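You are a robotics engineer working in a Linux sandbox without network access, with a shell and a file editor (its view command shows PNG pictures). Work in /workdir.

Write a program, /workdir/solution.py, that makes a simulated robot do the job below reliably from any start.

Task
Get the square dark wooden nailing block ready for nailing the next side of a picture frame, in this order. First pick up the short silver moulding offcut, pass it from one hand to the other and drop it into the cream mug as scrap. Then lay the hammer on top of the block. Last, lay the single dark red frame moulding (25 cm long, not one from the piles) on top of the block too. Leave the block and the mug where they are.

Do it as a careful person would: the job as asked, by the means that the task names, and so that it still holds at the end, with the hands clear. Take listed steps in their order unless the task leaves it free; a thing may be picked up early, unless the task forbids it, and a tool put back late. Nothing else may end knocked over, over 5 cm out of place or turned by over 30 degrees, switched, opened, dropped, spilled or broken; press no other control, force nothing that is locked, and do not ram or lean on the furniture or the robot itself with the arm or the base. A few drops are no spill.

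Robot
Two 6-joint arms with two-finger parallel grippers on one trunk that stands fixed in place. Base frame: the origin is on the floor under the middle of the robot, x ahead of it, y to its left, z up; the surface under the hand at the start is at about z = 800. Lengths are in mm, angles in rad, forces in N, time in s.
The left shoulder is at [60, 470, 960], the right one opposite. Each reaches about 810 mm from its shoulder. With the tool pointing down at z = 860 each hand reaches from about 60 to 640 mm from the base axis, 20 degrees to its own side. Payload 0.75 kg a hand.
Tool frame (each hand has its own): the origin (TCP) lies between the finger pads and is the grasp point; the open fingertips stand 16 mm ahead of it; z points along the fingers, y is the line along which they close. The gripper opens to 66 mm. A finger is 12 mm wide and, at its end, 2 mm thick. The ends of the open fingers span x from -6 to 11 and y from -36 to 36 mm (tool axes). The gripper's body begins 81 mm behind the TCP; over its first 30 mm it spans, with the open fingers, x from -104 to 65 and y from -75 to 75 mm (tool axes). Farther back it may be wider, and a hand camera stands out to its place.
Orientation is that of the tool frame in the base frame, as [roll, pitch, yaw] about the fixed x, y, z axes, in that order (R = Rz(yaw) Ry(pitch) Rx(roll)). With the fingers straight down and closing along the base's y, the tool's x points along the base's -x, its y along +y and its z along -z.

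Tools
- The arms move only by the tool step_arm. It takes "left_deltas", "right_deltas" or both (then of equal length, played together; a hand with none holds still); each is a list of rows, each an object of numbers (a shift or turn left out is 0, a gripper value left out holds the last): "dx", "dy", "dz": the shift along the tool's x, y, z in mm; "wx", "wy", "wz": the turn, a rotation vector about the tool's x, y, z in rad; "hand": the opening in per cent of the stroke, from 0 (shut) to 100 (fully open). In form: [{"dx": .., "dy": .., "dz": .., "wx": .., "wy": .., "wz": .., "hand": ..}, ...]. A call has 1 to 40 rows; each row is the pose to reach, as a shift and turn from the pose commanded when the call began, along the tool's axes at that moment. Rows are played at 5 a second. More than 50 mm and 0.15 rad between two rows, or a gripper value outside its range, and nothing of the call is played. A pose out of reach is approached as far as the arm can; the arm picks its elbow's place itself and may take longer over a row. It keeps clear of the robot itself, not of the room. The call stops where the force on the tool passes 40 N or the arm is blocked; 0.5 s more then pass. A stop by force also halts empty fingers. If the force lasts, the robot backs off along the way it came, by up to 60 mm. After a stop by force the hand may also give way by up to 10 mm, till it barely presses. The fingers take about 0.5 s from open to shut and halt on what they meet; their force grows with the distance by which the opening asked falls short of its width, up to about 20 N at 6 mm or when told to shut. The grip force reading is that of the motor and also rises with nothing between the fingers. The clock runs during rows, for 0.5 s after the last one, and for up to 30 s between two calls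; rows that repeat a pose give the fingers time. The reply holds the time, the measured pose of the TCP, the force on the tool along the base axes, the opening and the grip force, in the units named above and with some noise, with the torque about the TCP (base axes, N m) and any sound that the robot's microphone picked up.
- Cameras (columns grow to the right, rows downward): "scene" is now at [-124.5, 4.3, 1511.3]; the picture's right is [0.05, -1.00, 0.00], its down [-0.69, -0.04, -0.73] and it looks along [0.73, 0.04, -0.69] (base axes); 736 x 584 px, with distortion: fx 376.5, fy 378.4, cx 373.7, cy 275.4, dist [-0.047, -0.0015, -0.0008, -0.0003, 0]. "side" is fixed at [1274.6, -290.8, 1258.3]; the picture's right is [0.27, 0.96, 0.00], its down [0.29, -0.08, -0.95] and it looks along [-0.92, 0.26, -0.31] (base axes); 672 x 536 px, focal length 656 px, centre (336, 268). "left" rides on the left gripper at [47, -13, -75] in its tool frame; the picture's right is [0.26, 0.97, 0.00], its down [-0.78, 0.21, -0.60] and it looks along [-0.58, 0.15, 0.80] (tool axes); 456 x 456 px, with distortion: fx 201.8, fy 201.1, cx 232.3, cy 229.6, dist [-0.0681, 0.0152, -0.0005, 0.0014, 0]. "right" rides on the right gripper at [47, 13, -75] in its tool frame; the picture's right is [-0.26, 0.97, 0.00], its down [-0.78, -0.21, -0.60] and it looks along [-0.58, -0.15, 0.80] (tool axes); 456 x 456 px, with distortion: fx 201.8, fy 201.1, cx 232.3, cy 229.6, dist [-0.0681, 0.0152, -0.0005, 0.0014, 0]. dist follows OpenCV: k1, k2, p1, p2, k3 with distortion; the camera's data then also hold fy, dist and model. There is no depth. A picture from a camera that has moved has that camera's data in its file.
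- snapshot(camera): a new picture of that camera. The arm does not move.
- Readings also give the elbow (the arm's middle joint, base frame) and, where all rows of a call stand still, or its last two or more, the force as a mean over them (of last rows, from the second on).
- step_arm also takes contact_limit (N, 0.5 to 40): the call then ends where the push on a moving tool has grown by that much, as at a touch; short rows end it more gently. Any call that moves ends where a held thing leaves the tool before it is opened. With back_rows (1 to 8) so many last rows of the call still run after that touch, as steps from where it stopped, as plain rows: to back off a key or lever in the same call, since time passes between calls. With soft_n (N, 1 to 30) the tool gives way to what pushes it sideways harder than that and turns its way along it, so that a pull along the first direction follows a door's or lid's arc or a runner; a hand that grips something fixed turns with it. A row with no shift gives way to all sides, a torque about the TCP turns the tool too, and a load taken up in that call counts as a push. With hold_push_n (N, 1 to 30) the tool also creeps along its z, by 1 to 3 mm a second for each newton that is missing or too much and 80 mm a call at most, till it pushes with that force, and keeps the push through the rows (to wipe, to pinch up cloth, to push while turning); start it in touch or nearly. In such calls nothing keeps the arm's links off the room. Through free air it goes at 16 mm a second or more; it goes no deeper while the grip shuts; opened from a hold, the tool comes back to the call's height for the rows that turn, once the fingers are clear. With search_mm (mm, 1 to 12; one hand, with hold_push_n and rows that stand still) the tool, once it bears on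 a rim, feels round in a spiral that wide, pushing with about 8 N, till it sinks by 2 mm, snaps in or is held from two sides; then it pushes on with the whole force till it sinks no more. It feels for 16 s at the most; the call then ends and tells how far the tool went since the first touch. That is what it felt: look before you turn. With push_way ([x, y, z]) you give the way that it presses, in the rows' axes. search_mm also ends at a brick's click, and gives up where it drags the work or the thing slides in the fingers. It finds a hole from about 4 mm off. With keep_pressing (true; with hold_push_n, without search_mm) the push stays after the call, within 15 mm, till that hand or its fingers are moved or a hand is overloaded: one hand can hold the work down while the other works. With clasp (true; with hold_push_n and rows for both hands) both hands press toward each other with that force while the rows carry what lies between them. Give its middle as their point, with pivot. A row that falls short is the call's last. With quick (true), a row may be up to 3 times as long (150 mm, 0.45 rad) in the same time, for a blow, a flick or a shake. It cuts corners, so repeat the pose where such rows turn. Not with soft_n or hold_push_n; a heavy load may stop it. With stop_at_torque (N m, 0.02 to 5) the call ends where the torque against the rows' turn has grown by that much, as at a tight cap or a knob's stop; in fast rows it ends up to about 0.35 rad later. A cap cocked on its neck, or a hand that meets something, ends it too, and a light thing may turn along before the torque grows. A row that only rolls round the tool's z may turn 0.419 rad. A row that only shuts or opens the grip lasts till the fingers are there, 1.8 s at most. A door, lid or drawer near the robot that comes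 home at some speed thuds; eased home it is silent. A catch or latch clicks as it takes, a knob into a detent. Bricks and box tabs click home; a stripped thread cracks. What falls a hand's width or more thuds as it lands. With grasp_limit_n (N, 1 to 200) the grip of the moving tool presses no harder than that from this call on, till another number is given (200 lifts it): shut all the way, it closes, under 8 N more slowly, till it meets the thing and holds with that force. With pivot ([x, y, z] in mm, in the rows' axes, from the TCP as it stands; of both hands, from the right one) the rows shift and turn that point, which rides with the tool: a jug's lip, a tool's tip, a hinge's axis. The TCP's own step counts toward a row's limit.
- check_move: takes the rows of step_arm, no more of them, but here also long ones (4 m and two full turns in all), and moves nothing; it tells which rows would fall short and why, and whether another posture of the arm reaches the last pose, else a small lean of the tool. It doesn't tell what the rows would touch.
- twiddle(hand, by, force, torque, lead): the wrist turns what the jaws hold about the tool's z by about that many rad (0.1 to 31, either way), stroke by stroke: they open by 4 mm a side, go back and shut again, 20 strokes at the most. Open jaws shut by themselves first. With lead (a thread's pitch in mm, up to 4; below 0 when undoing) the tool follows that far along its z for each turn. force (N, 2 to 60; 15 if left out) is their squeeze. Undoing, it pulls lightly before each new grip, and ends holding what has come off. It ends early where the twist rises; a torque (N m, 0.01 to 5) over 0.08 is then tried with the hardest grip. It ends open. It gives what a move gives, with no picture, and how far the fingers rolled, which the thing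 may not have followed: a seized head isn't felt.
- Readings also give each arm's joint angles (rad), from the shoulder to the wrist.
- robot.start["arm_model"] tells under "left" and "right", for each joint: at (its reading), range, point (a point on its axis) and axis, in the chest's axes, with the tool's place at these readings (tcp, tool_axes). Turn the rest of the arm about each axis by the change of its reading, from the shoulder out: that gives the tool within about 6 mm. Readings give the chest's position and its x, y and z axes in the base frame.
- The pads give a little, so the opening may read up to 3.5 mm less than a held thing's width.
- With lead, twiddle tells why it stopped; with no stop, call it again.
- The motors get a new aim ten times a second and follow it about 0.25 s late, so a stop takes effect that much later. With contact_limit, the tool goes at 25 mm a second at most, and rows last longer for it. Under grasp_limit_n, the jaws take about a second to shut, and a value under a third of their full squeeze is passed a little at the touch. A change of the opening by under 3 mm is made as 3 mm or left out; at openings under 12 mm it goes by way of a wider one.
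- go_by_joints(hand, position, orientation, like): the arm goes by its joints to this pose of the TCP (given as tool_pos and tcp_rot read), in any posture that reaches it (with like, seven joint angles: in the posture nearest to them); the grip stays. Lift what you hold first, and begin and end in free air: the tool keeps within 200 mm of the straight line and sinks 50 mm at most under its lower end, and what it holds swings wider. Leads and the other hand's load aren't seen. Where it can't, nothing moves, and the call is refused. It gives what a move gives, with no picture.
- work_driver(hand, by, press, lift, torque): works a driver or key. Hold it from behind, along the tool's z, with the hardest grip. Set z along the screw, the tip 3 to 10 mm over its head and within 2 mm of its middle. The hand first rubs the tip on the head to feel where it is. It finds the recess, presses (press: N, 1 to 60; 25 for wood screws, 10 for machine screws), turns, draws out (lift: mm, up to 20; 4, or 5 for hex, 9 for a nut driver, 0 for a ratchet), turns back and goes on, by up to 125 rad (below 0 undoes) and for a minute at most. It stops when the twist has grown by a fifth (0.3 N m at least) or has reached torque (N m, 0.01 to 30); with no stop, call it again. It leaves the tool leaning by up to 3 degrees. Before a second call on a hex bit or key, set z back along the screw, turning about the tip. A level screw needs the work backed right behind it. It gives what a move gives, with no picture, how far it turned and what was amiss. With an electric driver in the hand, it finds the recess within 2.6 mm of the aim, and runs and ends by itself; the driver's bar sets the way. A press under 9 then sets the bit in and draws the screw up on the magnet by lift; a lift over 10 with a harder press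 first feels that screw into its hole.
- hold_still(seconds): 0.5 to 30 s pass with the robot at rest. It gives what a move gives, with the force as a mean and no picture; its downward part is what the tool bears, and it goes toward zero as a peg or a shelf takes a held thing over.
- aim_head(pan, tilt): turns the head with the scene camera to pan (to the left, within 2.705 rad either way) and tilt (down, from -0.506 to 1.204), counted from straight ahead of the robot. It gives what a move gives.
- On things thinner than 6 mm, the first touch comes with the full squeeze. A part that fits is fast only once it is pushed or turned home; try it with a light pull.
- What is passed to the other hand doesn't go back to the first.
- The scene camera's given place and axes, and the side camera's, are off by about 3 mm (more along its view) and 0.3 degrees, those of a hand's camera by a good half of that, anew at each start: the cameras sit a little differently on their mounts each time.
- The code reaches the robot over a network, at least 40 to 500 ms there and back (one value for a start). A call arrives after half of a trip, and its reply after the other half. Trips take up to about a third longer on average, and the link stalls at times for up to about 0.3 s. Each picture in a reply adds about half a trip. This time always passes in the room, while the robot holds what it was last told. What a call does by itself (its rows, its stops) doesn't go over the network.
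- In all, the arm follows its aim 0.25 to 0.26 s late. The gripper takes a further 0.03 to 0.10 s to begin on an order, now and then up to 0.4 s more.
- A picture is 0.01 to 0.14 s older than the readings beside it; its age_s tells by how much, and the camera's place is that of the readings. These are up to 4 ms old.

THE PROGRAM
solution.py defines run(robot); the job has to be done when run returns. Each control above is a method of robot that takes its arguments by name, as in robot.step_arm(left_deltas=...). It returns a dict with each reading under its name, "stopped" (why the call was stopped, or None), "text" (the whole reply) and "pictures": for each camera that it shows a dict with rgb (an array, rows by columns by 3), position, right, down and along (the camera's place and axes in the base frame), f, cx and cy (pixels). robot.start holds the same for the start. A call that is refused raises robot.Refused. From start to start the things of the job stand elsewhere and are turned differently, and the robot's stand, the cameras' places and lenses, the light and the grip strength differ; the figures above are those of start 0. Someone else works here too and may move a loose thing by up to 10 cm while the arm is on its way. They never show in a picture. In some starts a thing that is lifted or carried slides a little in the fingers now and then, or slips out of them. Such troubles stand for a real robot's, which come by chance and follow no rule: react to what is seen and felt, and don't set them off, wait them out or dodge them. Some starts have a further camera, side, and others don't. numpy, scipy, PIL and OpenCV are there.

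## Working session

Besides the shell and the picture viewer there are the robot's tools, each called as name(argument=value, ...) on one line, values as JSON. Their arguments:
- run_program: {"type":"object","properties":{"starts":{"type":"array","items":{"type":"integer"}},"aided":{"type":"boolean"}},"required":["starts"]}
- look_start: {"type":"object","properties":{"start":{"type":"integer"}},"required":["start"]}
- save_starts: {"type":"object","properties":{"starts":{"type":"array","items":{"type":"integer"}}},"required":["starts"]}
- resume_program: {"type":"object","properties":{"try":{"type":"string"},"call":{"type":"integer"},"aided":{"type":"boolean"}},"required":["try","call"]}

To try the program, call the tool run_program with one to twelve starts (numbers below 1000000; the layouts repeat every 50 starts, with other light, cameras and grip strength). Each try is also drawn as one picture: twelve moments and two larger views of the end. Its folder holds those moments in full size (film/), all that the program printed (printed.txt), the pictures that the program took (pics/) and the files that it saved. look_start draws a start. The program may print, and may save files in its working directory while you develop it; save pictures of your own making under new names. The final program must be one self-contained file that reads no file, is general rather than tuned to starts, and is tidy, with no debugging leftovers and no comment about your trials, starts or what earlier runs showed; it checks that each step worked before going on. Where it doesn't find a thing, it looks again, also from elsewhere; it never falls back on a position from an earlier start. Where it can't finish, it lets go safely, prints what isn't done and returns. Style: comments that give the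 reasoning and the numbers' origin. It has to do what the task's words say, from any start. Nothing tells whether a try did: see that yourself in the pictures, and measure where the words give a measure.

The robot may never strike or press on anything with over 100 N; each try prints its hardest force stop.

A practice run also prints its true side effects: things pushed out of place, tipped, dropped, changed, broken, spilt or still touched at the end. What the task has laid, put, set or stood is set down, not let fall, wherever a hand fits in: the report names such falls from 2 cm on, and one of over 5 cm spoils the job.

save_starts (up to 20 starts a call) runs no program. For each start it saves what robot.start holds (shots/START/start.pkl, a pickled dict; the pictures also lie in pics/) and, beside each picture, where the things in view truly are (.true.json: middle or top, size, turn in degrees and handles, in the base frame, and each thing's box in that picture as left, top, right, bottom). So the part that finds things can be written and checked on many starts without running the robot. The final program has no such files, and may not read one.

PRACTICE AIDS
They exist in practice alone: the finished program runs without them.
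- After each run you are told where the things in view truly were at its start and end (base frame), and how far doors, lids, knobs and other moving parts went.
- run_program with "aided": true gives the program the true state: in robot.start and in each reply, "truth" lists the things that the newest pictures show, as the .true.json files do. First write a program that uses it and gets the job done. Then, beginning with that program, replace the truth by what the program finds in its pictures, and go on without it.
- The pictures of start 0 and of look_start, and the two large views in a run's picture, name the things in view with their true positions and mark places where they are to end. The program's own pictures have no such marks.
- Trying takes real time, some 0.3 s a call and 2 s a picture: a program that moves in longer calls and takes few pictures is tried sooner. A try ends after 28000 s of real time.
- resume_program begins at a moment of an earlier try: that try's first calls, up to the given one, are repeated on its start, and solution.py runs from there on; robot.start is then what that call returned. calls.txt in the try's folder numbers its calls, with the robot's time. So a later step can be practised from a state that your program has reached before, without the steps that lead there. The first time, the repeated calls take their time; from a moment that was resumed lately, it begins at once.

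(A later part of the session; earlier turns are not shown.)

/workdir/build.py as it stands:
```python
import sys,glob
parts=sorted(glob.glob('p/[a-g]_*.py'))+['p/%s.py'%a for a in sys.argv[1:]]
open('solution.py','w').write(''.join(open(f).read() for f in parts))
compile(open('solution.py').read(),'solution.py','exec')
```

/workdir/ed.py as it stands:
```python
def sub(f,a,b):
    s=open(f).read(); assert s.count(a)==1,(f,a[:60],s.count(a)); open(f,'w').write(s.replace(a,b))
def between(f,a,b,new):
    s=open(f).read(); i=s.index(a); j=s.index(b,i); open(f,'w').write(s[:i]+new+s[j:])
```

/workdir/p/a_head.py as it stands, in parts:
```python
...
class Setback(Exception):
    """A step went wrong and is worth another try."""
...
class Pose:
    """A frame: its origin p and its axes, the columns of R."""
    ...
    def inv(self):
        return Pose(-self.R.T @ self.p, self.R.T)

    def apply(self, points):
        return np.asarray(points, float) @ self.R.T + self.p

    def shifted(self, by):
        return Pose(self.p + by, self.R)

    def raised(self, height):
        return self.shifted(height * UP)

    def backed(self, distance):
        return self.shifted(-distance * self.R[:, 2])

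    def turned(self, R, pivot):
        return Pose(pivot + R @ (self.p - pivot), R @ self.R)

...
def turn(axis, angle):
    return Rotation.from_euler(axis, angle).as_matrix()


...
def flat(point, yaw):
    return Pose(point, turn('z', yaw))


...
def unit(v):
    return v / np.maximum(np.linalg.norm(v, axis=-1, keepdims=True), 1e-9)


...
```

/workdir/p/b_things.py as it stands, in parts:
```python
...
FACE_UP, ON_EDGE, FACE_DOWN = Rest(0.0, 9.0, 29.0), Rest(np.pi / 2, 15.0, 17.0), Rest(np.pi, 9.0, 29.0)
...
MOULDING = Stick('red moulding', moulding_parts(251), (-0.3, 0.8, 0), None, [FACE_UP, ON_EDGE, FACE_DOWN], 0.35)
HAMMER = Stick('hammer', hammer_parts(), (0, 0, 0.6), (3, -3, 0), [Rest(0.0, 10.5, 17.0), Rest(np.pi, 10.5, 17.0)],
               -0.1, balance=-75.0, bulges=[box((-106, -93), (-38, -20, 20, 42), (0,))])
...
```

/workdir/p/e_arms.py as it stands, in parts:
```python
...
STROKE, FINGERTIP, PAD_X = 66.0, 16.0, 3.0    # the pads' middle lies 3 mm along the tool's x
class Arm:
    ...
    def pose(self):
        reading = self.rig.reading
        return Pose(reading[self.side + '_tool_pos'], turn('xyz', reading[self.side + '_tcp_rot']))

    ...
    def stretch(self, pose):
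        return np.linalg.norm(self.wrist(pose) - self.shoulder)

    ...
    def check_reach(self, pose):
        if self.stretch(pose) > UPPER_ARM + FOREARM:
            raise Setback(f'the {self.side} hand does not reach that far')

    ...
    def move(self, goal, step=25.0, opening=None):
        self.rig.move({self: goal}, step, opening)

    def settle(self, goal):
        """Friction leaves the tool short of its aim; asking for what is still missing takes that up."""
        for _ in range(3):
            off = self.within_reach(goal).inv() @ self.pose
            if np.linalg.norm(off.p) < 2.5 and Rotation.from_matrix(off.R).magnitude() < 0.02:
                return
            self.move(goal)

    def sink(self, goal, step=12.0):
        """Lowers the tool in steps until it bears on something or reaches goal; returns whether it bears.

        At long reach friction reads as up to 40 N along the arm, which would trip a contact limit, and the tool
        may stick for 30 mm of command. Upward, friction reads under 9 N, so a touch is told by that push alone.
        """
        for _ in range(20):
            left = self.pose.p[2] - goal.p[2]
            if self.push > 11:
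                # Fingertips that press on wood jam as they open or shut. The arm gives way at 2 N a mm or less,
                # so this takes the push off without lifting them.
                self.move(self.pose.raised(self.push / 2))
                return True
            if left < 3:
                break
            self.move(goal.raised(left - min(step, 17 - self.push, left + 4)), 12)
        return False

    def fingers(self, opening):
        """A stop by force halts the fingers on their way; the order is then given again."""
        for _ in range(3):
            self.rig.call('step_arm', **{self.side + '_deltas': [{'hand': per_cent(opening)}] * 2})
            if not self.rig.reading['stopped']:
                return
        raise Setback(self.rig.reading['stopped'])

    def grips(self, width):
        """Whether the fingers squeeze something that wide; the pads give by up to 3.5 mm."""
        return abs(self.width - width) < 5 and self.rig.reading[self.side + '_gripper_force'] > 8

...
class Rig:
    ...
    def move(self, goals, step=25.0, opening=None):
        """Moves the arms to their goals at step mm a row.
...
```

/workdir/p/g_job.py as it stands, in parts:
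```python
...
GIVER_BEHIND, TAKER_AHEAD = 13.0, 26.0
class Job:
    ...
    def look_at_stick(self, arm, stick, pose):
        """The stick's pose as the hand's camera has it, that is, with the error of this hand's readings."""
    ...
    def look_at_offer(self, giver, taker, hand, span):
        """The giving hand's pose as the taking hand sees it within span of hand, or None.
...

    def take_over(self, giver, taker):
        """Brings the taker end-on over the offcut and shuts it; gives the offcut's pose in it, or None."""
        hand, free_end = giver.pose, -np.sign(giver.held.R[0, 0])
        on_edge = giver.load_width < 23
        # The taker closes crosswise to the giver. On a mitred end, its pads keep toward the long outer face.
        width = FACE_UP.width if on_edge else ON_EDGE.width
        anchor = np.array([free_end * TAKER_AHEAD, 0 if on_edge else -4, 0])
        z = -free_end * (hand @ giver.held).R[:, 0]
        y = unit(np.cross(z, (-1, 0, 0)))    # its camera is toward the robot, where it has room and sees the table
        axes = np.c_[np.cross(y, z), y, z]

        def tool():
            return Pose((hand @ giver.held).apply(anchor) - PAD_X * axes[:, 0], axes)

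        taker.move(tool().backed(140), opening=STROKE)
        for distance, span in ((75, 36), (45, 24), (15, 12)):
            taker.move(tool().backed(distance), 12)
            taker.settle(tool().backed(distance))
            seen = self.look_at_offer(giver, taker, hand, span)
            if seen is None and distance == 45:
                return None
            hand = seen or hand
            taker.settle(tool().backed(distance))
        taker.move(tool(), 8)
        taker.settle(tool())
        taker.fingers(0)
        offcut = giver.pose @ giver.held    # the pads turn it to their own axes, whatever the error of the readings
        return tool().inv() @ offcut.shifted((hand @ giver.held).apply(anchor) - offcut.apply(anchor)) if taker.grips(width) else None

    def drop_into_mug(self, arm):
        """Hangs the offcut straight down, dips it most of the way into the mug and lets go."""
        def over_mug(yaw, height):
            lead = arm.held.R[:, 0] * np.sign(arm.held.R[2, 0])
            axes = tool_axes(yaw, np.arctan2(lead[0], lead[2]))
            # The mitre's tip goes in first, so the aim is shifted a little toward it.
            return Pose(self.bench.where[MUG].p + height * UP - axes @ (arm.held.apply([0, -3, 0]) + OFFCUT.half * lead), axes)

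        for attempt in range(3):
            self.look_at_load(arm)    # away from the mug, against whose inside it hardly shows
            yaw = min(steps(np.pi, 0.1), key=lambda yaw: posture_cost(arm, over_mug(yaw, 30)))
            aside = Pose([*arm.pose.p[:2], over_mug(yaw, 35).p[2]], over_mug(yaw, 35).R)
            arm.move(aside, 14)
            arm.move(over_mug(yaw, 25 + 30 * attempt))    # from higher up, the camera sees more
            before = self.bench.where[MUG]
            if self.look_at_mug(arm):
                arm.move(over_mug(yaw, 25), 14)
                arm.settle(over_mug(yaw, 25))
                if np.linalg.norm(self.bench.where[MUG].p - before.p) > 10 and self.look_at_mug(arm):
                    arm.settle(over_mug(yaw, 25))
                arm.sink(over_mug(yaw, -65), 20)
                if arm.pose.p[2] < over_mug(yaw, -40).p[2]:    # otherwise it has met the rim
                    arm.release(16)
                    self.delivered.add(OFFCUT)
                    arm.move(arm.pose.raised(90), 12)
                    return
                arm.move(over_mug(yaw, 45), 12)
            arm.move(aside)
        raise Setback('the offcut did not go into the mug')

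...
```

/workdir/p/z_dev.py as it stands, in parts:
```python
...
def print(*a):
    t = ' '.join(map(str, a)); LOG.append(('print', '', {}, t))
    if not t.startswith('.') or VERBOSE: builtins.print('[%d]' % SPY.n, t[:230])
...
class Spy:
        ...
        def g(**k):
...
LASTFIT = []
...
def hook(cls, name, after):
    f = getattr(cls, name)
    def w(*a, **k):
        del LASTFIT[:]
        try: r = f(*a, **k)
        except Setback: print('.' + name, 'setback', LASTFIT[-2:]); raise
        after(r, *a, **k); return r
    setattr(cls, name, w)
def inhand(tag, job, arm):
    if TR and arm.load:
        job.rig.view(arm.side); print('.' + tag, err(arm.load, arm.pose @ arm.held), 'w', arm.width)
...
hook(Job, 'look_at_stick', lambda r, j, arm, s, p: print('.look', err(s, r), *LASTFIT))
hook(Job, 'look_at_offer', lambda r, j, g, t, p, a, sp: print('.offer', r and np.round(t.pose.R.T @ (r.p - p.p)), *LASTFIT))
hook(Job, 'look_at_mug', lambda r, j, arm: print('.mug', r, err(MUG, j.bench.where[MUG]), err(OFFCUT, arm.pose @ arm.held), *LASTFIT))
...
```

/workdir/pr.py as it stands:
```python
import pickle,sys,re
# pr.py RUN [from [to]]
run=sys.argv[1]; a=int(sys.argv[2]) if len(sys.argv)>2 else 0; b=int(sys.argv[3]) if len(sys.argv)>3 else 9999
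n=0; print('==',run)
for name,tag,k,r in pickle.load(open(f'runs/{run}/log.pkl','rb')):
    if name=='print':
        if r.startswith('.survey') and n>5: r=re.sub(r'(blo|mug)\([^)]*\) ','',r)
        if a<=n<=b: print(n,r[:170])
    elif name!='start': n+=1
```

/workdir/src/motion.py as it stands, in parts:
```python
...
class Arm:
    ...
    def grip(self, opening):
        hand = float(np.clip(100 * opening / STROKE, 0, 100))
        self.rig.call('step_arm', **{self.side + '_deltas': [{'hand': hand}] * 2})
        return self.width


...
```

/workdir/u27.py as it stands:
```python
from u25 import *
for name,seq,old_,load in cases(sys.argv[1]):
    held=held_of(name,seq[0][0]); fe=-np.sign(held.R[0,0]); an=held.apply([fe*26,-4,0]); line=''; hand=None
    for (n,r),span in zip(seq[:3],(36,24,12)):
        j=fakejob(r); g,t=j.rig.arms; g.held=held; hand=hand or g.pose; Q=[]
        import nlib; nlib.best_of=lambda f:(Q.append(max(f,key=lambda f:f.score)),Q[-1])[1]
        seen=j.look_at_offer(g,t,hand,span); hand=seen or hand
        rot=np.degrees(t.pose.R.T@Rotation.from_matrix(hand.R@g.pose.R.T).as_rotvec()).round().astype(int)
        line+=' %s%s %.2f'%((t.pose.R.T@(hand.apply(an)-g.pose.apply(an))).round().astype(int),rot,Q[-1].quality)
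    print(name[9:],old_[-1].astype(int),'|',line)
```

```bash
cd /workdir && python - <<'E'
from ed import *
between('p/g_job.py','    def take_over(','    def drop_into_mug','''    def take_over(self, giver, taker):
        """Brings the taker end-on over the offcut and shuts it; gives the offcut's pose in it, or None."""
        hand, offcut = giver.pose, giver.pose @ giver.held
        free_end, on_edge = -np.sign(giver.held.R[0, 0]), giver.load_width < 23
        # The taker closes crosswise to the giver. On a mitred end, its pads keep toward the long outer face.
        width = FACE_UP.width if on_edge else ON_EDGE.width
        anchor = np.array([free_end * TAKER_AHEAD, 0 if on_edge else -4, 0])
        z = -free_end * offcut.R[:, 0]
        y = unit(np.cross(z, (-1, 0, 0)))    # its camera is toward the robot, where it has room and sees the table
        axes = np.c_[np.cross(y, z), y, z]

        def tool():
            return Pose((hand @ giver.held).apply(anchor) - PAD_X * axes[:, 0], axes)

        taker.move(tool().backed(140), opening=STROKE)
        for distance, span in ((75, 36), (45, 24), (15, 12)):
            taker.move(tool().backed(distance), 12)
            taker.settle(tool().backed(distance))
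            seen = self.look_at_offer(giver, taker, hand, span)
            if seen is None and distance == 45:
                return None
            hand = seen or hand
            taker.settle(tool().backed(distance))
        taker.move(tool(), 8)
        taker.settle(tool())
        taker.fingers(0)
        turns = axes.T @ offcut.R
        return Pose((PAD_X, 0, 0) - turns @ anchor, turns) if taker.grips(width) else None

''')
sub('p/e_arms.py','''        for _ in range(20):
            left''','''        for _ in range(30):
            left''')
sub('p/e_arms.py','''            self.move(goal.raised(left - min(step, 17 - self.push, left + 4)), 12)''','''            give = min(self.stretch(self.pose) / 500, 1)    # a folded arm is stiffer
            self.move(goal.raised(left - min(give * step, give * (17 - self.push), left + 4)), 12)''')
sub('p/z_dev.py',"hook(Job, 'look_at_offer', lambda r, j, g, t, p, a, sp: print('.offer', r and np.round(t.pose.R.T @ (r.p - p.p)), *LASTFIT))",
"hook(Job, 'look_at_offer', lambda r, j, g, t, p, sp: (print('.offer', r and np.round(t.pose.R.T @ (r.p - g.pose.p)), *LASTFIT), sp == 36 and inhand('offered', j, g)))")
E
python pr.py 015_start23 0 52 | grep -v look| cut -c1-120; python calls.py 015_start23 13 15 l | cut -c1-150;  python calls.py 015_start23 30 32 l| cut -c1-150
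```

```text
== 015_start23
3 .survey blo(-1 -1 0 y1 r-0|tNone) mug(-1 0 -0 y-0 r0|t0) red(-1 2 0 y-0 r0|t0) sil(1 2 0 y-2 r0|t0) ham(2 -2 0 y-1 r0|
13 .sink True left 21 xy [-2.  1.] Fz -3.9
15 !! pick ['stopped in row 8 (left hand): the held thing left the tool; the commanded pose is now the measured one']
15 .pick setback []
15 Setback: the silver offcut slipped in the left hand.
20 .survey red(-1 2 0 y-0 r0|t0) sil(-2 2 0 y0 r0|t0) ham(2 -2 0 y-1 r0|t0) q0.97/1.0 q1.00/1.0 q1.00/1.0 q0.95/1.0 q0.9
30 .sink True left 21 xy [-2.  1.] Fz -4.1
32 !! pick ['stopped in row 10 (left hand): the held thing left the tool; the commanded pose is now the measured one']
32 .pick setback []
32 Setback: the silver offcut slipped in the left hand.
37 .survey red(-1 2 0 y-0 r0|t0) sil(-1 2 0 y-1 r180|t180) ham(3 -2 0 y-1 r0|t0) q0.97/1.0 q1.00/1.0 q1.00/1.0 q0.95/1.0
13 l t 29.7 rows 2 [340.2, 306.7, 816.6] F [2.9, -2.0, -3.9] w 58.6 0.9  []
      # .sink True left 21 xy [-2.  1.] Fz -3.9
14 l t 31.2 rows 2 [339.3, 306.9, 816.6] F [11.5, -3.4, -0.4] w 29.2 21.6  []
15 l t 34.0 rows 10 [335.2, 308.6, 886.0] F [5.2, -1.6, 1.5] w 0.0 16.4 stopped in row 8 (left hand): the held thing left the tool; the comman []
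      # !! pick ['stopped in row 8 (left hand): the held thing left the tool; the commanded pose is now the measured one']
      # .pick setback []
      # Setback: the silver offcut slipped in the left hand.
30 l t 61.6 rows 2 [319.6, 316.9, 816.6] F [1.1, -0.2, -4.1] w 58.6 1.5  []
      # .sink True left 21 xy [-2.  1.] Fz -4.1
31 l t 63.0 rows 2 [318.7, 316.9, 816.9] F [-0.5, 0.2, -0.3] w 29.2 22.0  []
32 l t 66.0 rows 10 [315.6, 317.8, 891.2] F [-1.3, -0.1, -0.3] w 0.0 13.0 stopped in row 10 (left hand): the held thing left the tool; the comma []
      # !! pick ['stopped in row 10 (left hand): the held thing left the tool; the commanded pose is now the measured one']
      # .pick setback []
      # Setback: the silver offcut slipped in the left hand.
```

```bash
cd /workdir && python - <<'E'
from ed import *
between('p/g_job.py','    def pick(self','        tool = grip.tool(stick, pose)\n','''    def come_down(self, arm, stick, tool_at, heights, opening):
        """Lowers the hand toward tool_at(pose), looking at each height, since the stick may be moved meanwhile.

        Returns the stick's pose as the hand sees it.
        """
        pose = self.bench.where[stick]
        arm.check_reach(tool_at(pose))
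        for height in heights:
            first, above = height == heights[0], tool_at(pose).raised(height)
            arm.move(above, 25 if first else 12, opening)
            if height < 50:
                arm.settle(above)
            last, pose = pose, self.look_at_stick(arm, stick, pose)
            along, across, _ = flat(last.apply(stick.balance), last.yaw).inv().apply(pose.apply(stick.balance))
            if abs(along) > 40 or abs(across) > (30 if first else 15):    # more than the hand's error explains
                raise Setback(f'the {stick.name} has been moved')
            if stick is MOULDING:    # the hand sees only its far end, ever more aslant, so the survey is as good
                pose = pose.shifted(-(0.5 if first else 1) * along * last.R[:, 0])
        return pose

    def pick(self, arm, stick, grip):
        self.bench.tried.append((stick, self.bench.where[stick].p, grip))
        heights = (140, 70, 35) if stick is HAMMER else (140, 65, 25, 8)    # lower, the fingers hide the hammer's head
        pose = self.come_down(arm, stick, lambda pose: grip.tool(stick, pose), heights, stick.opening)
''')
between('p/g_job.py','        arm.check_reach(tool)\n','        arm.move(tool.raised(25), 12)','''        planned = self.bench.where[stick]

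        def tool_at(pose):
            return tool.turned(turn('z', pose.yaw - planned.yaw), planned.p).shifted((pose.p - planned.p) * (1, 1, 0))

        tool = tool_at(self.come_down(arm, stick, tool_at, (140, 60), opening))
''')
E
python build.py z_dev
```

```text
(no output)
```

run_program(starts=[25,21,29,30,31,32,33], aided=true)

```text
start 25: the program ran to its end; ended at 435 s after 230 calls; force stops 0; side effects: none; picture: runs/016_start25/film.png
truly, at the start (base frame, mm): silver moulding offcut middle [363.0, 397.0, 809.0], turned -22.0 degrees; mug middle [283.0, -170.0, 847.0], turned 108.0 degrees; hammer middle [543.0, -253.0, 810.0], turned -45.0 degrees; nailing block top [522.0, 50.0, 830.0], turned -91.0 degrees; twenty-five centimetre red frame moulding middle [558.0, 270.0, 809.0], turned -6.0 degrees; nailing block middle [530.0, 50.0, 818.0], turned -90.0 degrees
truly, at the end (base frame, mm): silver moulding offcut middle [294.0, -178.0, 837.0], turned 52.0 degrees; mug middle [283.0, -170.0, 847.0], turned 108.0 degrees; hammer middle [525.0, 127.0, 839.0], turned 88.0 degrees; nailing block top [521.0, 49.0, 830.0], turned -91.0 degrees; twenty-five centimetre red frame moulding middle [473.0, 90.0, 849.0], turned 4.0 degrees; drill speed switch middle [423.0, -537.0, 826.0], slid to 0.0 (shut 0.0, open 10.0); cordless drill middle [423.0, -610.0, 825.0], turned -3.0 degrees; charcoal picture frame middle [294.0, -624.0, 827.0], turned -92.0 degrees; drill trigger middle [448.0, -608.0, 825.0], slid to -0.0 (shut 0.0, open 8.0); black picture frame middle [292.0, -622.0, 809.0], turned -90.0 degrees; drill clutch ring middle [487.0, -568.0, 825.0], turned to -0.0 degrees (shut 0.0, open 288.0); drill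 chuck middle [520.0, -570.0, 824.0], turned to -0.0 degrees (shut 0.0, open 360.0); rear battery catch middle [385.0, -699.0, 826.0], turned to -0.0 degrees (shut 0.0, open 10.0); drill battery middle [414.0, -699.0, 825.0], turned -3.0 degrees; black spacer strip middle [566.0, -671.0, 803.0], turned -161.0 degrees; black spacer strip middle [581.0, -655.0, 803.0], turned -161.0 degrees
truly, parts that move: drill speed switch slides from 0 (shut) to 10 (open) mm: 0 at the start, 0 to 0 on the way, 0 at the end; drill trigger slides from 0 (shut) to 8 (open) mm: -0 at the start, -0 to -0 on the way, -0 at the end; drill clutch ring turns from 0 (shut) to 288 (open) degrees: -0 at the start, -0 to -0 on the way, -0 at the end; drill chuck turns from 0 (shut) to 360 (open) degrees: -0 at the start, -0 to -0 on the way, -0 at the end; rear battery catch turns from 0 (shut) to 10 (open) degrees: -0 at the start, -0 to -0 on the way, -0 at the end; front clamp screw turns from 0 (shut) to 1440 (open) degrees: 0 at the start, 0 to 0 on the way, 0 at the end; red mini drawer slides from 0 (shut) to 88 (open) mm: 0 at the start, 0 to 0 on the way, 0 at the end; blue mini drawer slides from 0 (shut) to 88 (open) mm: -0 at the start, -0 to -0 on the way, -0 at the end
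[96] Setback: the hammer is not where it was seen.
[112] Setback: the hammer has been moved.
[122] Setback: the hammer has been moved.
[196] Setback: the red moulding is not where it was seen.
[204] Setback: the red moulding is not where it was seen.
[210] Setback: the red moulding is not where it was seen.
[217] Setback: the red moulding is not where it was seen.
[225] Setback: the red moulding is not where it was seen.
[230] Not done: the moulding onto the block; the last check of the hammer.
[230] t 434.5 cpu 78

start 21: the program ran to its end; ended at 247 s after 138 calls; force stops 0; side effects: none; picture: runs/016_start21/film.png
truly, at the start (base frame, mm): silver moulding offcut middle [331.0, 424.0, 809.0], turned -67.0 degrees; mug middle [314.0, -189.0, 847.0], turned 133.0 degrees; hammer middle [538.0, -287.0, 810.0], turned -74.0 degrees; nailing block top [522.0, 50.0, 830.0], turned -91.0 degrees; twenty-five centimetre red frame moulding middle [428.0, 207.0, 809.0], turned 9.0 degrees; nailing block middle [530.0, 50.0, 818.0], turned -90.0 degrees
truly, at the end (base frame, mm): silver moulding offcut middle [334.0, -196.0, 838.0], turned 39.0 degrees; mug middle [314.0, -189.0, 847.0], turned 133.0 degrees; hammer middle [538.0, 30.0, 844.0], turned 17.0 degrees; nailing block top [522.0, 51.0, 830.0], turned -91.0 degrees; twenty-five centimetre red frame moulding middle [495.0, 92.0, 839.0], turned 5.0 degrees; drill speed switch middle [423.0, -537.0, 826.0], slid to 0.0 (shut 0.0, open 10.0); cordless drill middle [423.0, -610.0, 825.0], turned -3.0 degrees; charcoal picture frame middle [294.0, -624.0, 827.0], turned -92.0 degrees; drill trigger middle [448.0, -608.0, 825.0], slid to -0.0 (shut 0.0, open 8.0); black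 picture frame middle [292.0, -622.0, 809.0], turned -90.0 degrees; drill clutch ring middle [487.0, -568.0, 825.0], turned to -0.0 degrees (shut 0.0, open 288.0); drill chuck middle [520.0, -570.0, 824.0], turned to -0.0 degrees (shut 0.0, open 360.0); rear battery catch middle [385.0, -699.0, 826.0], turned to -0.0 degrees (shut 0.0, open 10.0); drill battery middle [414.0, -699.0, 825.0], turned -3.0 degrees; black spacer strip middle [566.0, -671.0, 803.0], turned -161.0 degrees; black spacer strip middle [581.0, -655.0, 803.0], turned -161.0 degrees
truly, parts that move: drill speed switch slides from 0 (shut) to 10 (open) mm: 0 at the start, 0 to 0 on the way, 0 at the end; drill trigger slides from 0 (shut) to 8 (open) mm: -0 at the start, -0 to -0 on the way, -0 at the end; drill clutch ring turns from 0 (shut) to 288 (open) degrees: -0 at the start, -0 to -0 on the way, -0 at the end; drill chuck turns from 0 (shut) to 360 (open) degrees: -0 at the start, -0 to -0 on the way, -0 at the end; rear battery catch turns from 0 (shut) to 10 (open) degrees: -0 at the start, -0 to -0 on the way, -0 at the end; front clamp screw turns from 0 (shut) to 1440 (open) degrees: 0 at the start, 0 to 0 on the way, 0 at the end; front clamp jaw slides from 0 (shut) to 12 (open) mm: 0 at the start, 0 to 0 on the way, 0 at the end; red mini drawer slides from 0 (shut) to 88 (open) mm: 0 at the start, 0 to 0 on the way, 0 at the end
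[67] Setback: the hammer is not where it was seen.
[138] Done.
[138] t 247.2 cpu 26

start 29: the program ran to its end; ended at 227 s after 147 calls; force stops 0; side effects: none; picture: runs/016_start29/film.png
truly, at the start (base frame, mm): silver moulding offcut middle [381.0, 406.0, 809.0], turned 171.0 degrees; mug middle [286.0, -233.0, 847.0], turned -79.0 degrees; hammer middle [595.0, -235.0, 810.0], turned -77.0 degrees; nailing block top [522.0, 50.0, 830.0], turned -91.0 degrees; twenty-five centimetre red frame moulding middle [473.0, 365.0, 809.0], turned -87.0 degrees; nailing block middle [530.0, 50.0, 818.0], turned -90.0 degrees
truly, at the end (base frame, mm): silver moulding offcut middle [277.0, -223.0, 837.0], turned 58.0 degrees; mug middle [286.0, -233.0, 847.0], turned -79.0 degrees; hammer middle [487.0, 6.0, 840.0], turned -163.0 degrees; nailing block top [521.0, 52.0, 830.0], turned -91.0 degrees; twenty-five centimetre red frame moulding middle [487.0, 110.0, 839.0], turned 16.0 degrees; drill speed switch middle [423.0, -537.0, 826.0], slid to 0.0 (shut 0.0, open 10.0); cordless drill middle [423.0, -610.0, 825.0], turned -3.0 degrees; charcoal picture frame middle [294.0, -624.0, 827.0], turned -92.0 degrees; drill trigger middle [448.0, -607.0, 825.0], slid to -0.0 (shut 0.0, open 8.0); black picture frame middle [292.0, -622.0, 809.0], turned -90.0 degrees; drill clutch ring middle [487.0, -568.0, 825.0], turned to -0.0 degrees (shut 0.0, open 288.0); drill chuck middle [520.0, -570.0, 824.0], turned to -0.0 degrees (shut 0.0, open 360.0); rear battery catch middle [386.0, -699.0, 826.0], turned to -0.0 degrees (shut 0.0, open 10.0); drill battery middle [414.0, -699.0, 825.0], turned -3.0 degrees; black spacer strip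 middle [566.0, -670.0, 803.0], turned -161.0 degrees; black spacer strip middle [582.0, -655.0, 803.0], turned -161.0 degrees
truly, parts that move: drill speed switch slides from 0 (shut) to 10 (open) mm: 0 at the start, 0 to 0 on the way, 0 at the end; drill trigger slides from 0 (shut) to 8 (open) mm: -0 at the start, -0 to -0 on the way, -0 at the end; drill clutch ring turns from 0 (shut) to 288 (open) degrees: -0 at the start, -0 to -0 on the way, -0 at the end; drill chuck turns from 0 (shut) to 360 (open) degrees: -0 at the start, -0 to -0 on the way, -0 at the end; rear battery catch turns from 0 (shut) to 10 (open) degrees: -0 at the start, -0 to -0 on the way, -0 at the end; blue mini drawer slides from 0 (shut) to 88 (open) mm: -0 at the start, -0 to -0 on the way, -0 at the end; red mini drawer slides from 0 (shut) to 88 (open) mm: 0 at the start, 0 to 0 on the way, 0 at the end; front clamp screw turns from 0 (shut) to 1440 (open) degrees: 0 at the start, 0 to 0 on the way, 0 at the end
[77] !! pick ['stopped in row 9 (right hand): the held thing left the tool; the commanded pose is now the measured one']
[77] Setback: the hammer slipped in the right hand.
[147] Done.
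[147] t 226.7 cpu 27

start 30: the program ran to its end; ended at 254 s after 157 calls; force stops 0; side effects: none; picture: runs/016_start30/film.png
truly, at the start (base frame, mm): silver moulding offcut middle [356.0, 434.0, 809.0], turned 158.0 degrees; mug middle [334.0, -356.0, 847.0], turned -88.0 degrees; hammer middle [583.0, -209.0, 810.0], turned -88.0 degrees; nailing block top [522.0, 50.0, 830.0], turned -91.0 degrees; twenty-five centimetre red frame moulding middle [370.0, 155.0, 809.0], turned -87.0 degrees; nailing block middle [530.0, 50.0, 818.0], turned -90.0 degrees; drill speed switch middle [423.0, -537.0, 826.0], slid to 0.0 (shut 0.0, open 10.0); drill clutch ring middle [487.0, -568.0, 825.0], turned to -0.0 degrees (shut 0.0, open 288.0); cordless drill middle [423.0, -610.0, 825.0], turned -3.0 degrees
truly, at the end (base frame, mm): silver moulding offcut middle [323.0, -341.0, 837.0], turned 24.0 degrees; mug middle [334.0, -356.0, 847.0], turned -88.0 degrees; hammer middle [499.0, 1.0, 840.0], turned -162.0 degrees; nailing block top [523.0, 48.0, 830.0], turned -90.0 degrees; twenty-five centimetre red frame moulding middle [494.0, 111.0, 839.0], turned 12.0 degrees; drill speed switch middle [423.0, -537.0, 826.0], slid to 0.0 (shut 0.0, open 10.0); cordless drill middle [423.0, -610.0, 825.0], turned -3.0 degrees; charcoal picture frame middle [294.0, -624.0, 827.0], turned -92.0 degrees; drill trigger middle [448.0, -607.0, 825.0], slid to -0.0 (shut 0.0, open 8.0); black picture frame middle [292.0, -622.0, 809.0], turned -90.0 degrees; drill clutch ring middle [487.0, -568.0, 825.0], turned to -0.0 degrees (shut 0.0, open 288.0); drill chuck middle [520.0, -570.0, 824.0], turned to -0.0 degrees (shut 0.0, open 360.0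); rear battery catch middle [386.0, -699.0, 826.0], turned to -0.0 degrees (shut 0.0, open 10.0); drill battery middle [414.0, -699.0, 825.0], turned -3.0 degrees; front battery catch middle [442.0, -702.0, 825.0], turned to -0.0 degrees (shut 0.0, open 10.0); black spacer strip middle [566.0, -670.0, 803.0], turned -161.0 degrees
truly, parts that move: drill speed switch slides from 0 (shut) to 10 (open) mm: 0 at the start, 0 to 0 on the way, 0 at the end; drill clutch ring turns from 0 (shut) to 288 (open) degrees: -0 at the start, -0 to -0 on the way, -0 at the end; drill trigger slides from 0 (shut) to 8 (open) mm: -0 at the start, -0 to -0 on the way, -0 at the end; drill chuck turns from 0 (shut) to 360 (open) degrees: -0 at the start, -0 to -0 on the way, -0 at the end; rear battery catch turns from 0 (shut) to 10 (open) degrees: -0 at the start, -0 to -0 on the way, -0 at the end; front battery catch turns from 0 (shut) to 10 (open) degrees: -0 at the start, -0 to -0 on the way, -0 at the end; front clamp screw turns from 0 (shut) to 1440 (open) degrees: 0 at the start, 0 to 0 on the way, 0 at the end; red mini drawer slides from 0 (shut) to 88 (open) mm: 0 at the start, 0 to 0 on the way, 0 at the end
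[117] !! pick ['stopped in row 8 (left hand): the held thing left the tool; the commanded pose is now the measured one']
[117] Setback: the red moulding slipped in the left hand.
[157] Done.
[157] t 253.5 cpu 27

start 31: the program ran to its end; ended at 217 s after 133 calls; force stops 0; side effects: none; picture: runs/016_start31/film.png
truly, at the start (base frame, mm): silver moulding offcut middle [345.0, 452.0, 809.0], turned -169.0 degrees; mug middle [308.0, -170.0, 847.0], turned -25.0 degrees; hammer middle [580.0, -187.0, 810.0], turned 3.0 degrees; nailing block top [522.0, 50.0, 830.0], turned -91.0 degrees; twenty-five centimetre red frame moulding middle [601.0, 322.0, 809.0], turned 49.0 degrees; nailing block middle [530.0, 50.0, 818.0], turned -90.0 degrees
truly, at the end (base frame, mm): silver moulding offcut middle [287.0, -171.0, 838.0], turned 64.0 degrees; mug middle [308.0, -170.0, 847.0], turned -25.0 degrees; hammer middle [530.0, 31.0, 844.0], turned 18.0 degrees; nailing block top [522.0, 52.0, 830.0], turned -91.0 degrees; twenty-five centimetre red frame moulding middle [488.0, 97.0, 839.0], turned 5.0 degrees; drill speed switch middle [423.0, -537.0, 826.0], slid to 0.0 (shut 0.0, open 10.0); cordless drill middle [423.0, -610.0, 825.0], turned -3.0 degrees; charcoal picture frame middle [294.0, -624.0, 827.0], turned -92.0 degrees; drill trigger middle [448.0, -608.0, 825.0], slid to -0.0 (shut 0.0, open 8.0); black picture frame middle [292.0, -622.0, 809.0], turned -90.0 degrees; drill clutch ring middle [487.0, -568.0, 825.0], turned to -0.0 degrees (shut 0.0, open 288.0); drill chuck middle [520.0, -570.0, 824.0], turned to -0.0 degrees (shut 0.0, open 360.0); rear battery catch middle [385.0, -699.0, 826.0], turned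 to -0.0 degrees (shut 0.0, open 10.0); drill battery middle [414.0, -699.0, 825.0], turned -3.0 degrees; black spacer strip middle [566.0, -671.0, 803.0], turned -161.0 degrees; black spacer strip middle [581.0, -655.0, 803.0], turned -161.0 degrees
truly, parts that move: drill speed switch slides from 0 (shut) to 10 (open) mm: 0 at the start, 0 to 0 on the way, 0 at the end; drill trigger slides from 0 (shut) to 8 (open) mm: -0 at the start, -0 to -0 on the way, -0 at the end; drill clutch ring turns from 0 (shut) to 288 (open) degrees: -0 at the start, -0 to -0 on the way, -0 at the end; drill chuck turns from 0 (shut) to 360 (open) degrees: -0 at the start, -0 to -0 on the way, -0 at the end; rear battery catch turns from 0 (shut) to 10 (open) degrees: -0 at the start, -0 to -0 on the way, -0 at the end; front clamp screw turns from 0 (shut) to 1440 (open) degrees: 0 at the start, 0 to 0 on the way, 0 at the end; front clamp jaw slides from 0 (shut) to 12 (open) mm: 0 at the start, 0 to 0 on the way, 0 at the end; red mini drawer slides from 0 (shut) to 88 (open) mm: 0 at the start, 0 to 0 on the way, 0 at the end
[133] Done.
[133] t 216.8 cpu 24

start 32: the program ran to its end; ended at 218 s after 126 calls; force stops 0; side effects: none; picture: runs/016_start32/film.png
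truly, at the start (base frame, mm): silver moulding offcut middle [423.0, 357.0, 809.0], turned -160.0 degrees; mug middle [342.0, -152.0, 847.0], turned 35.0 degrees; hammer middle [588.0, -272.0, 810.0], turned -89.0 degrees; nailing block top [522.0, 100.0, 830.0], turned -91.0 degrees; twenty-five centimetre red frame moulding middle [514.0, 261.0, 809.0], turned -8.0 degrees; nailing block middle [530.0, 100.0, 818.0], turned -90.0 degrees
truly, at the end (base frame, mm): silver moulding offcut middle [322.0, -171.0, 838.0], turned 64.0 degrees; mug middle [342.0, -152.0, 847.0], turned 35.0 degrees; hammer middle [460.0, 39.0, 840.0], turned -152.0 degrees; nailing block top [522.0, 102.0, 830.0], turned -91.0 degrees; twenty-five centimetre red frame moulding middle [488.0, 158.0, 839.0], turned 19.0 degrees; drill speed switch middle [423.0, -487.0, 826.0], slid to 0.0 (shut 0.0, open 10.0); charcoal picture frame middle [294.0, -574.0, 827.0], turned -92.0 degrees; cordless drill middle [423.0, -560.0, 825.0], turned -3.0 degrees; black picture frame middle [292.0, -572.0, 809.0], turned -90.0 degrees; drill trigger middle [448.0, -558.0, 825.0], slid to -0.0 (shut 0.0, open 8.0); drill clutch ring middle [487.0, -518.0, 825.0], turned to -0.0 degrees (shut 0.0, open 288.0); rear battery catch middle [385.0, -649.0, 826.0], turned to -0.0 degrees (shut 0.0, open 10.0); drill battery middle [414.0, -649.0, 825.0], turned -3.0 degrees; drill chuck middle [520.0, -520.0, 824.0], turned to -0.0 degrees (shut 0.0, open 360.0); bronze water bottle middle [555.0, -742.0, 919.0], turned -90.0 degrees; black spacer strip middle [566.0, -621.0, 803.0], turned -161.0 degrees
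truly, parts that move: drill speed switch slides from 0 (shut) to 10 (open) mm: 0 at the start, 0 to 0 on the way, 0 at the end; drill trigger slides from 0 (shut) to 8 (open) mm: -0 at the start, -0 to -0 on the way, -0 at the end; drill clutch ring turns from 0 (shut) to 288 (open) degrees: -0 at the start, -0 to -0 on the way, -0 at the end; rear battery catch turns from 0 (shut) to 10 (open) degrees: -0 at the start, -0 to -0 on the way, -0 at the end; drill chuck turns from 0 (shut) to 360 (open) degrees: -0 at the start, -0 to -0 on the way, -0 at the end; blue mini drawer slides from 0 (shut) to 88 (open) mm: -0 at the start, -0 to -0 on the way, -0 at the end; green mini drawer slides from 0 (shut) to 88 (open) mm: -0 at the start, -0 to -0 on the way, -0 at the end; pink mini drawer slides from 0 (shut) to 88 (open) mm: -0 at the start, -0 to -0 on the way, -0 at the end
[126] Done.
[126] t 218.0 cpu 22

start 33: the program ran to its end; ended at 198 s after 132 calls; force stops 0; side effects: none; picture: runs/016_start33/film.png
truly, at the start (base frame, mm): silver moulding offcut middle [286.0, 220.0, 809.0], turned -174.0 degrees; mug middle [349.0, -335.0, 847.0], turned 73.0 degrees; hammer middle [465.0, -181.0, 810.0], turned -175.0 degrees; nailing block top [522.0, 0.0, 830.0], turned -91.0 degrees; twenty-five centimetre red frame moulding middle [584.0, 258.0, 809.0], turned -29.0 degrees; nailing block middle [530.0, 0.0, 818.0], turned -90.0 degrees
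truly, at the end (base frame, mm): silver moulding offcut middle [335.0, -356.0, 837.0], turned 31.0 degrees; mug middle [349.0, -335.0, 847.0], turned 73.0 degrees; hammer middle [505.0, -38.0, 840.0], turned -171.0 degrees; nailing block top [522.0, 0.0, 830.0], turned -91.0 degrees; twenty-five centimetre red frame moulding middle [493.0, 45.0, 839.0], turned 13.0 degrees; drill speed switch middle [423.0, -587.0, 826.0], slid to 0.0 (shut 0.0, open 10.0); cordless drill middle [423.0, -660.0, 825.0], turned -3.0 degrees; charcoal picture frame middle [294.0, -674.0, 827.0], turned -92.0 degrees; drill clutch ring middle [487.0, -618.0, 825.0], turned to -0.0 degrees (shut 0.0, open 288.0); drill trigger middle [448.0, -658.0, 825.0], slid to -0.0 (shut 0.0, open 8.0); black picture frame middle [292.0, -672.0, 809.0], turned -90.0 degrees; drill chuck middle [520.0, -620.0, 824.0], turned to -0.0 degrees (shut 0.0, open 360.0); rear battery catch middle [385.0, -749.0, 826.0], turned to -0.0 degrees (shut 0.0, open 10.0); drill battery middle [414.0, -749.0, 825.0], turned -3.0 degrees; front clamp screw middle [508.0, 710.0, 823.0], turned to 0.0 degrees (shut 0.0, open 1440.0); front clamp jaw middle [560.0, 710.0, 821.0], slid to 0.0 (shut 0.0, open 12.0)
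truly, parts that move: drill speed switch slides from 0 (shut) to 10 (open) mm: 0 at the start, 0 to 0 on the way, 0 at the end; drill clutch ring turns from 0 (shut) to 288 (open) degrees: -0 at the start, -0 to -0 on the way, -0 at the end; drill trigger slides from 0 (shut) to 8 (open) mm: -0 at the start, -0 to -0 on the way, -0 at the end; drill chuck turns from 0 (shut) to 360 (open) degrees: -0 at the start, -0 to -0 on the way, -0 at the end; rear battery catch turns from 0 (shut) to 10 (open) degrees: -0 at the start, -0 to -0 on the way, -0 at the end; front clamp screw turns from 0 (shut) to 1440 (open) degrees: 0 at the start, 0 to 0 on the way, 0 at the end; red mini drawer slides from 0 (shut) to 88 (open) mm: 0 at the start, 0 to 0 on the way, 0 at the end; front clamp jaw slides from 0 (shut) to 12 (open) mm: 0 at the start, 0 to 0 on the way, 0 at the end
[132] Done.
[132] t 198.3 cpu 24
```

```bash
cd /workdir && ls && python pr.py 016_start25 | head -150
```

```text
build.py
calls.py
crop.py
data.py
ed.py
fr.py
geo.py
gf.py
lg.py
mont.py
nlib.py
old
p
pics
pr.py
runs
sh.py
shots
solution.py
src
start0
t1.py
t10.py
t11.py
t12.py
t13.py
t14.py
t15.py
t2.py
t3.py
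t4.py
t5.py
t6.py
t7.py
t8.py
t9.py
tab.py
tplan.py
tr.py
u1.py
u10.py
u11.py
u12.py
u13.py
u14.py
u15.py
u16.py
u17.py
u18.py
u19.py
u2.py
u20.py
u21.py
u22.py
u23.py
u24.py
u25.py
u26.py
u27.py
u3.py
u4.py
u5.py
u6.py
u7.py
u8.py
u9.py
v
vlib.py
== 016_start25
3 .survey blo(-10 1 -0 y1 r0|tNone) mug(-6 3 -0 y0 r0|t0) ham(-7 -5 0 y-0 r0|t0) sil(-13 -2 0 y7 r0|t0) red(-10 0 0 y1 r0|t0) q0.97/1.0 q1.00/1.0 q1.00/1.0 q0.95/1.0 q0.91/
5 .look sil(3 -1 0 y-1 r0|t0) q0.96/1.0
7 .look sil(2 -1 0 y-2 r0|t0) q0.96/1.0
9 .look sil(2 -1 0 y-2 r0|t0) q0.93/1.0
11 .look sil(2 -1 0 y-2 r0|t0) q0.90/1.0
14 .sink True left 20 xy [-2.  1.] Fz -2.2
18 .lifted left w1 p0 r0 sil(1 -0 -0 y-2 r0|t0) w 28.9
24 .offer [ -0. -10.  14.] q0.97/0.5
25 .offered sil(1 -1 0 y-3 r-0|t52) w 28.9
30 .offer [ 2. -7. 11.] q0.96/0.4
34 .offer [ 3. -5.  9.] q0.97/0.4
40 .load [ 2. -1. 82.] q0.95/0.5
43 .mug True mug(10 -5 0 y0 r0|t0) sil(6 2 -12 y-112 r105|t85) q1.00/0.7
47 .mug True mug(10 -6 0 y0 r0|t0) sil(6 0 -11 y176 r171|t86) q1.00/0.7
56 .sink False left 1 xy [ 0. -0.] Fz 5.5
62 .survey ham(-8 -6 0 y-0 r0|t0) red(-9 1 0 y1 r0|t0) q0.97/1.0 q1.00/1.0 q0.52/1.0 q1.00/1.0 q0.95/1.0 mug True
64 .look ham(13 -0 0 y2 r0|t0) q0.87/1.0
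66 .look ham(9 1 0 y3 r0|t0) q0.85/1.0
68 .look ham(7 2 0 y3 r0|t0) q0.87/1.0
72 .sink True left 24 xy [-0.  1.] Fz 7.3
76 .lifted right w1 p25 r0 ham(7 4 4 y3 r-0|t1) w 17.3
78 .carried ham(8 1 -1 y3 r0|t4) w 17.3
84 .sink True left 21 xy [2. 3.] Fz 6.8
90 .survey red(-10 1 0 y1 r0|t0) q0.97/1.0 q1.00/1.0 q0.51/1.0 q1.00/1.0 mug True
96 .look_at_stick setback ['q0.33/0.1']
96 .pick setback ['q0.33/0.1']
96 Setback: the hammer is not where it was seen.
99 .survey red(-9 0 0 y1 r0|t0) q0.97/1.0 q1.00/1.0 q0.50/1.0 q1.00/1.0 mug True
105 .look ham(-20 -40 -0 y83 r180|t0) q0.41/0.4
107 .look ham(-21 -41 -0 y90 r180|t0) q0.42/0.5
112 .look ham(-19 3 -0 y106 r180|t0) q0.54/0.5
112 .pick setback ['q0.54/0.5']
112 Setback: the hammer has been moved.
116 .survey red(-10 0 0 y0 r0|t0) q0.97/1.0 q1.00/1.0 q0.48/1.0 q1.00/1.0 mug True
122 .look ham(-16 -73 -0 y92 r180|t0) q0.40/0.5
122 .pick setback ['q0.40/0.5']
122 Setback: the hammer has been moved.
125 .survey red(-10 0 0 y1 r0|t0) q0.96/1.0 q1.00/1.0 q0.51/1.0 q1.00/1.0 mug True
131 .look ham(-21 -48 -0 y90 r180|t0) q0.41/0.5
133 .look ham(-20 -42 -0 y88 r180|t0) q0.37/0.5
136 .look ham(-21 -46 -0 y91 r180|t0) q0.42/0.4
141 .sink True left 21 xy [-0. -1.] Fz 6.0
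146 .lifted left w-1 p30 r0 ham(-24 -46 2 y89 r180|t3) w 20.9
148 .carried ham(-23 -46 8 y89 r-178|t5) w 20.9
155 .sink True left 22 xy [ 2. -0.] Fz 1.9
161 .survey ham(-23 3 2 y3 r180|t1) red(-10 0 0 y1 r0|t0) q0.95/1.0 q1.00/1.0 q0.50/1.0 q0.97/1.0 q0.58/0.9 mug True
163 .look red(7 -2 0 y-2 r0|t0) q1.00/1.0
165 .look red(-0 -2 0 y-1 r0|t0) q1.00/0.8
167 .look red(11 -2 0 y-1 r0|t0) q1.00/0.8
169 .look red(9 -2 0 y-1 r0|t0) q1.00/0.7
171 .sink True left 20 xy [ 0. -1.] Fz 6.1
174 .sink True left 18 xy [-0.  1.] Fz 7.3
178 .lifted left w1 p0 r-12 red(-2 0 -2 y-2 r0|t2) w 29.8
180 .carried red(-2 -1 -2 y-2 r-0|t4) w 29.8
186 .sink True left 26 xy [-0. -1.] Fz 3.6
192 .survey ham(33 -75 2 y98 r180|t1) red(43 66 -7 y69 r90|t8) q0.93/1.0 q1.00/1.0 q0.51/1.0 q0.78/0.9 q0.53/0.5 mug True
194 .look red(53 79 -7 y72 r90|t8) q0.50/0.7
196 .look_at_stick setback ['q0.43/0.7']
196 .pick setback ['q0.43/0.7']
196 Setback: the red moulding is not where it was seen.
200 .survey ham(33 -76 2 y97 r180|t1) red(43 66 -7 y69 r90|t8) q0.93/1.0 q1.00/1.0 q0.51/1.0 q0.76/0.9 q0.54/0.5 mug True
202 .look red(59 59 -7 y78 r90|t8) q0.52/0.9
204 .look_at_stick setback ['q0.41/0.9']
204 .pick setback ['q0.41/0.9']
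204 Setback: the red moulding is not where it was seen.
208 .survey ham(33 -76 2 y98 r180|t1) red(43 66 -7 y69 r90|t8) q0.93/1.0 q1.00/1.0 q0.51/1.0 q0.77/0.9 q0.54/0.5 mug True
210 .look_at_stick setback ['q0.41/0.6']
210 .pick setback ['q0.41/0.6']
210 Setback: the red moulding is not where it was seen.
213 .survey ham(32 -69 2 y97 r180|t1) red(43 66 -7 y69 r90|t8) q0.93/1.0 q1.00/1.0 q0.51/1.0 q0.76/0.9 q0.59/0.5 mug True
215 .look red(56 65 -7 y76 r90|t8) q0.51/0.8
217 .look_at_stick setback ['q0.48/0.7']
217 .pick setback ['q0.48/0.7']
217 Setback: the red moulding is not where it was seen.
221 .survey ham(33 -75 2 y98 r180|t1) red(43 66 -7 y69 r90|t8) q0.92/1.0 q1.00/1.0 q0.51/1.0 q0.78/0.9 q0.50/0.5 mug True
223 .look red(48 89 -7 y84 r90|t8) q0.50/0.5
225 .look_at_stick setback ['q0.44/0.6']
225 .pick setback ['q0.44/0.6']
225 Setback: the red moulding is not where it was seen.
229 .survey ham(33 -75 2 y98 r180|t1) red(44 66 -7 y70 r90|t8) q0.93/1.0 q1.00/1.0 q0.50/1.0 q0.78/0.9 q0.54/0.5 mug True
230 Not done: the moulding onto the block; the last check of the hammer.
230 t 434.5 cpu 78
```

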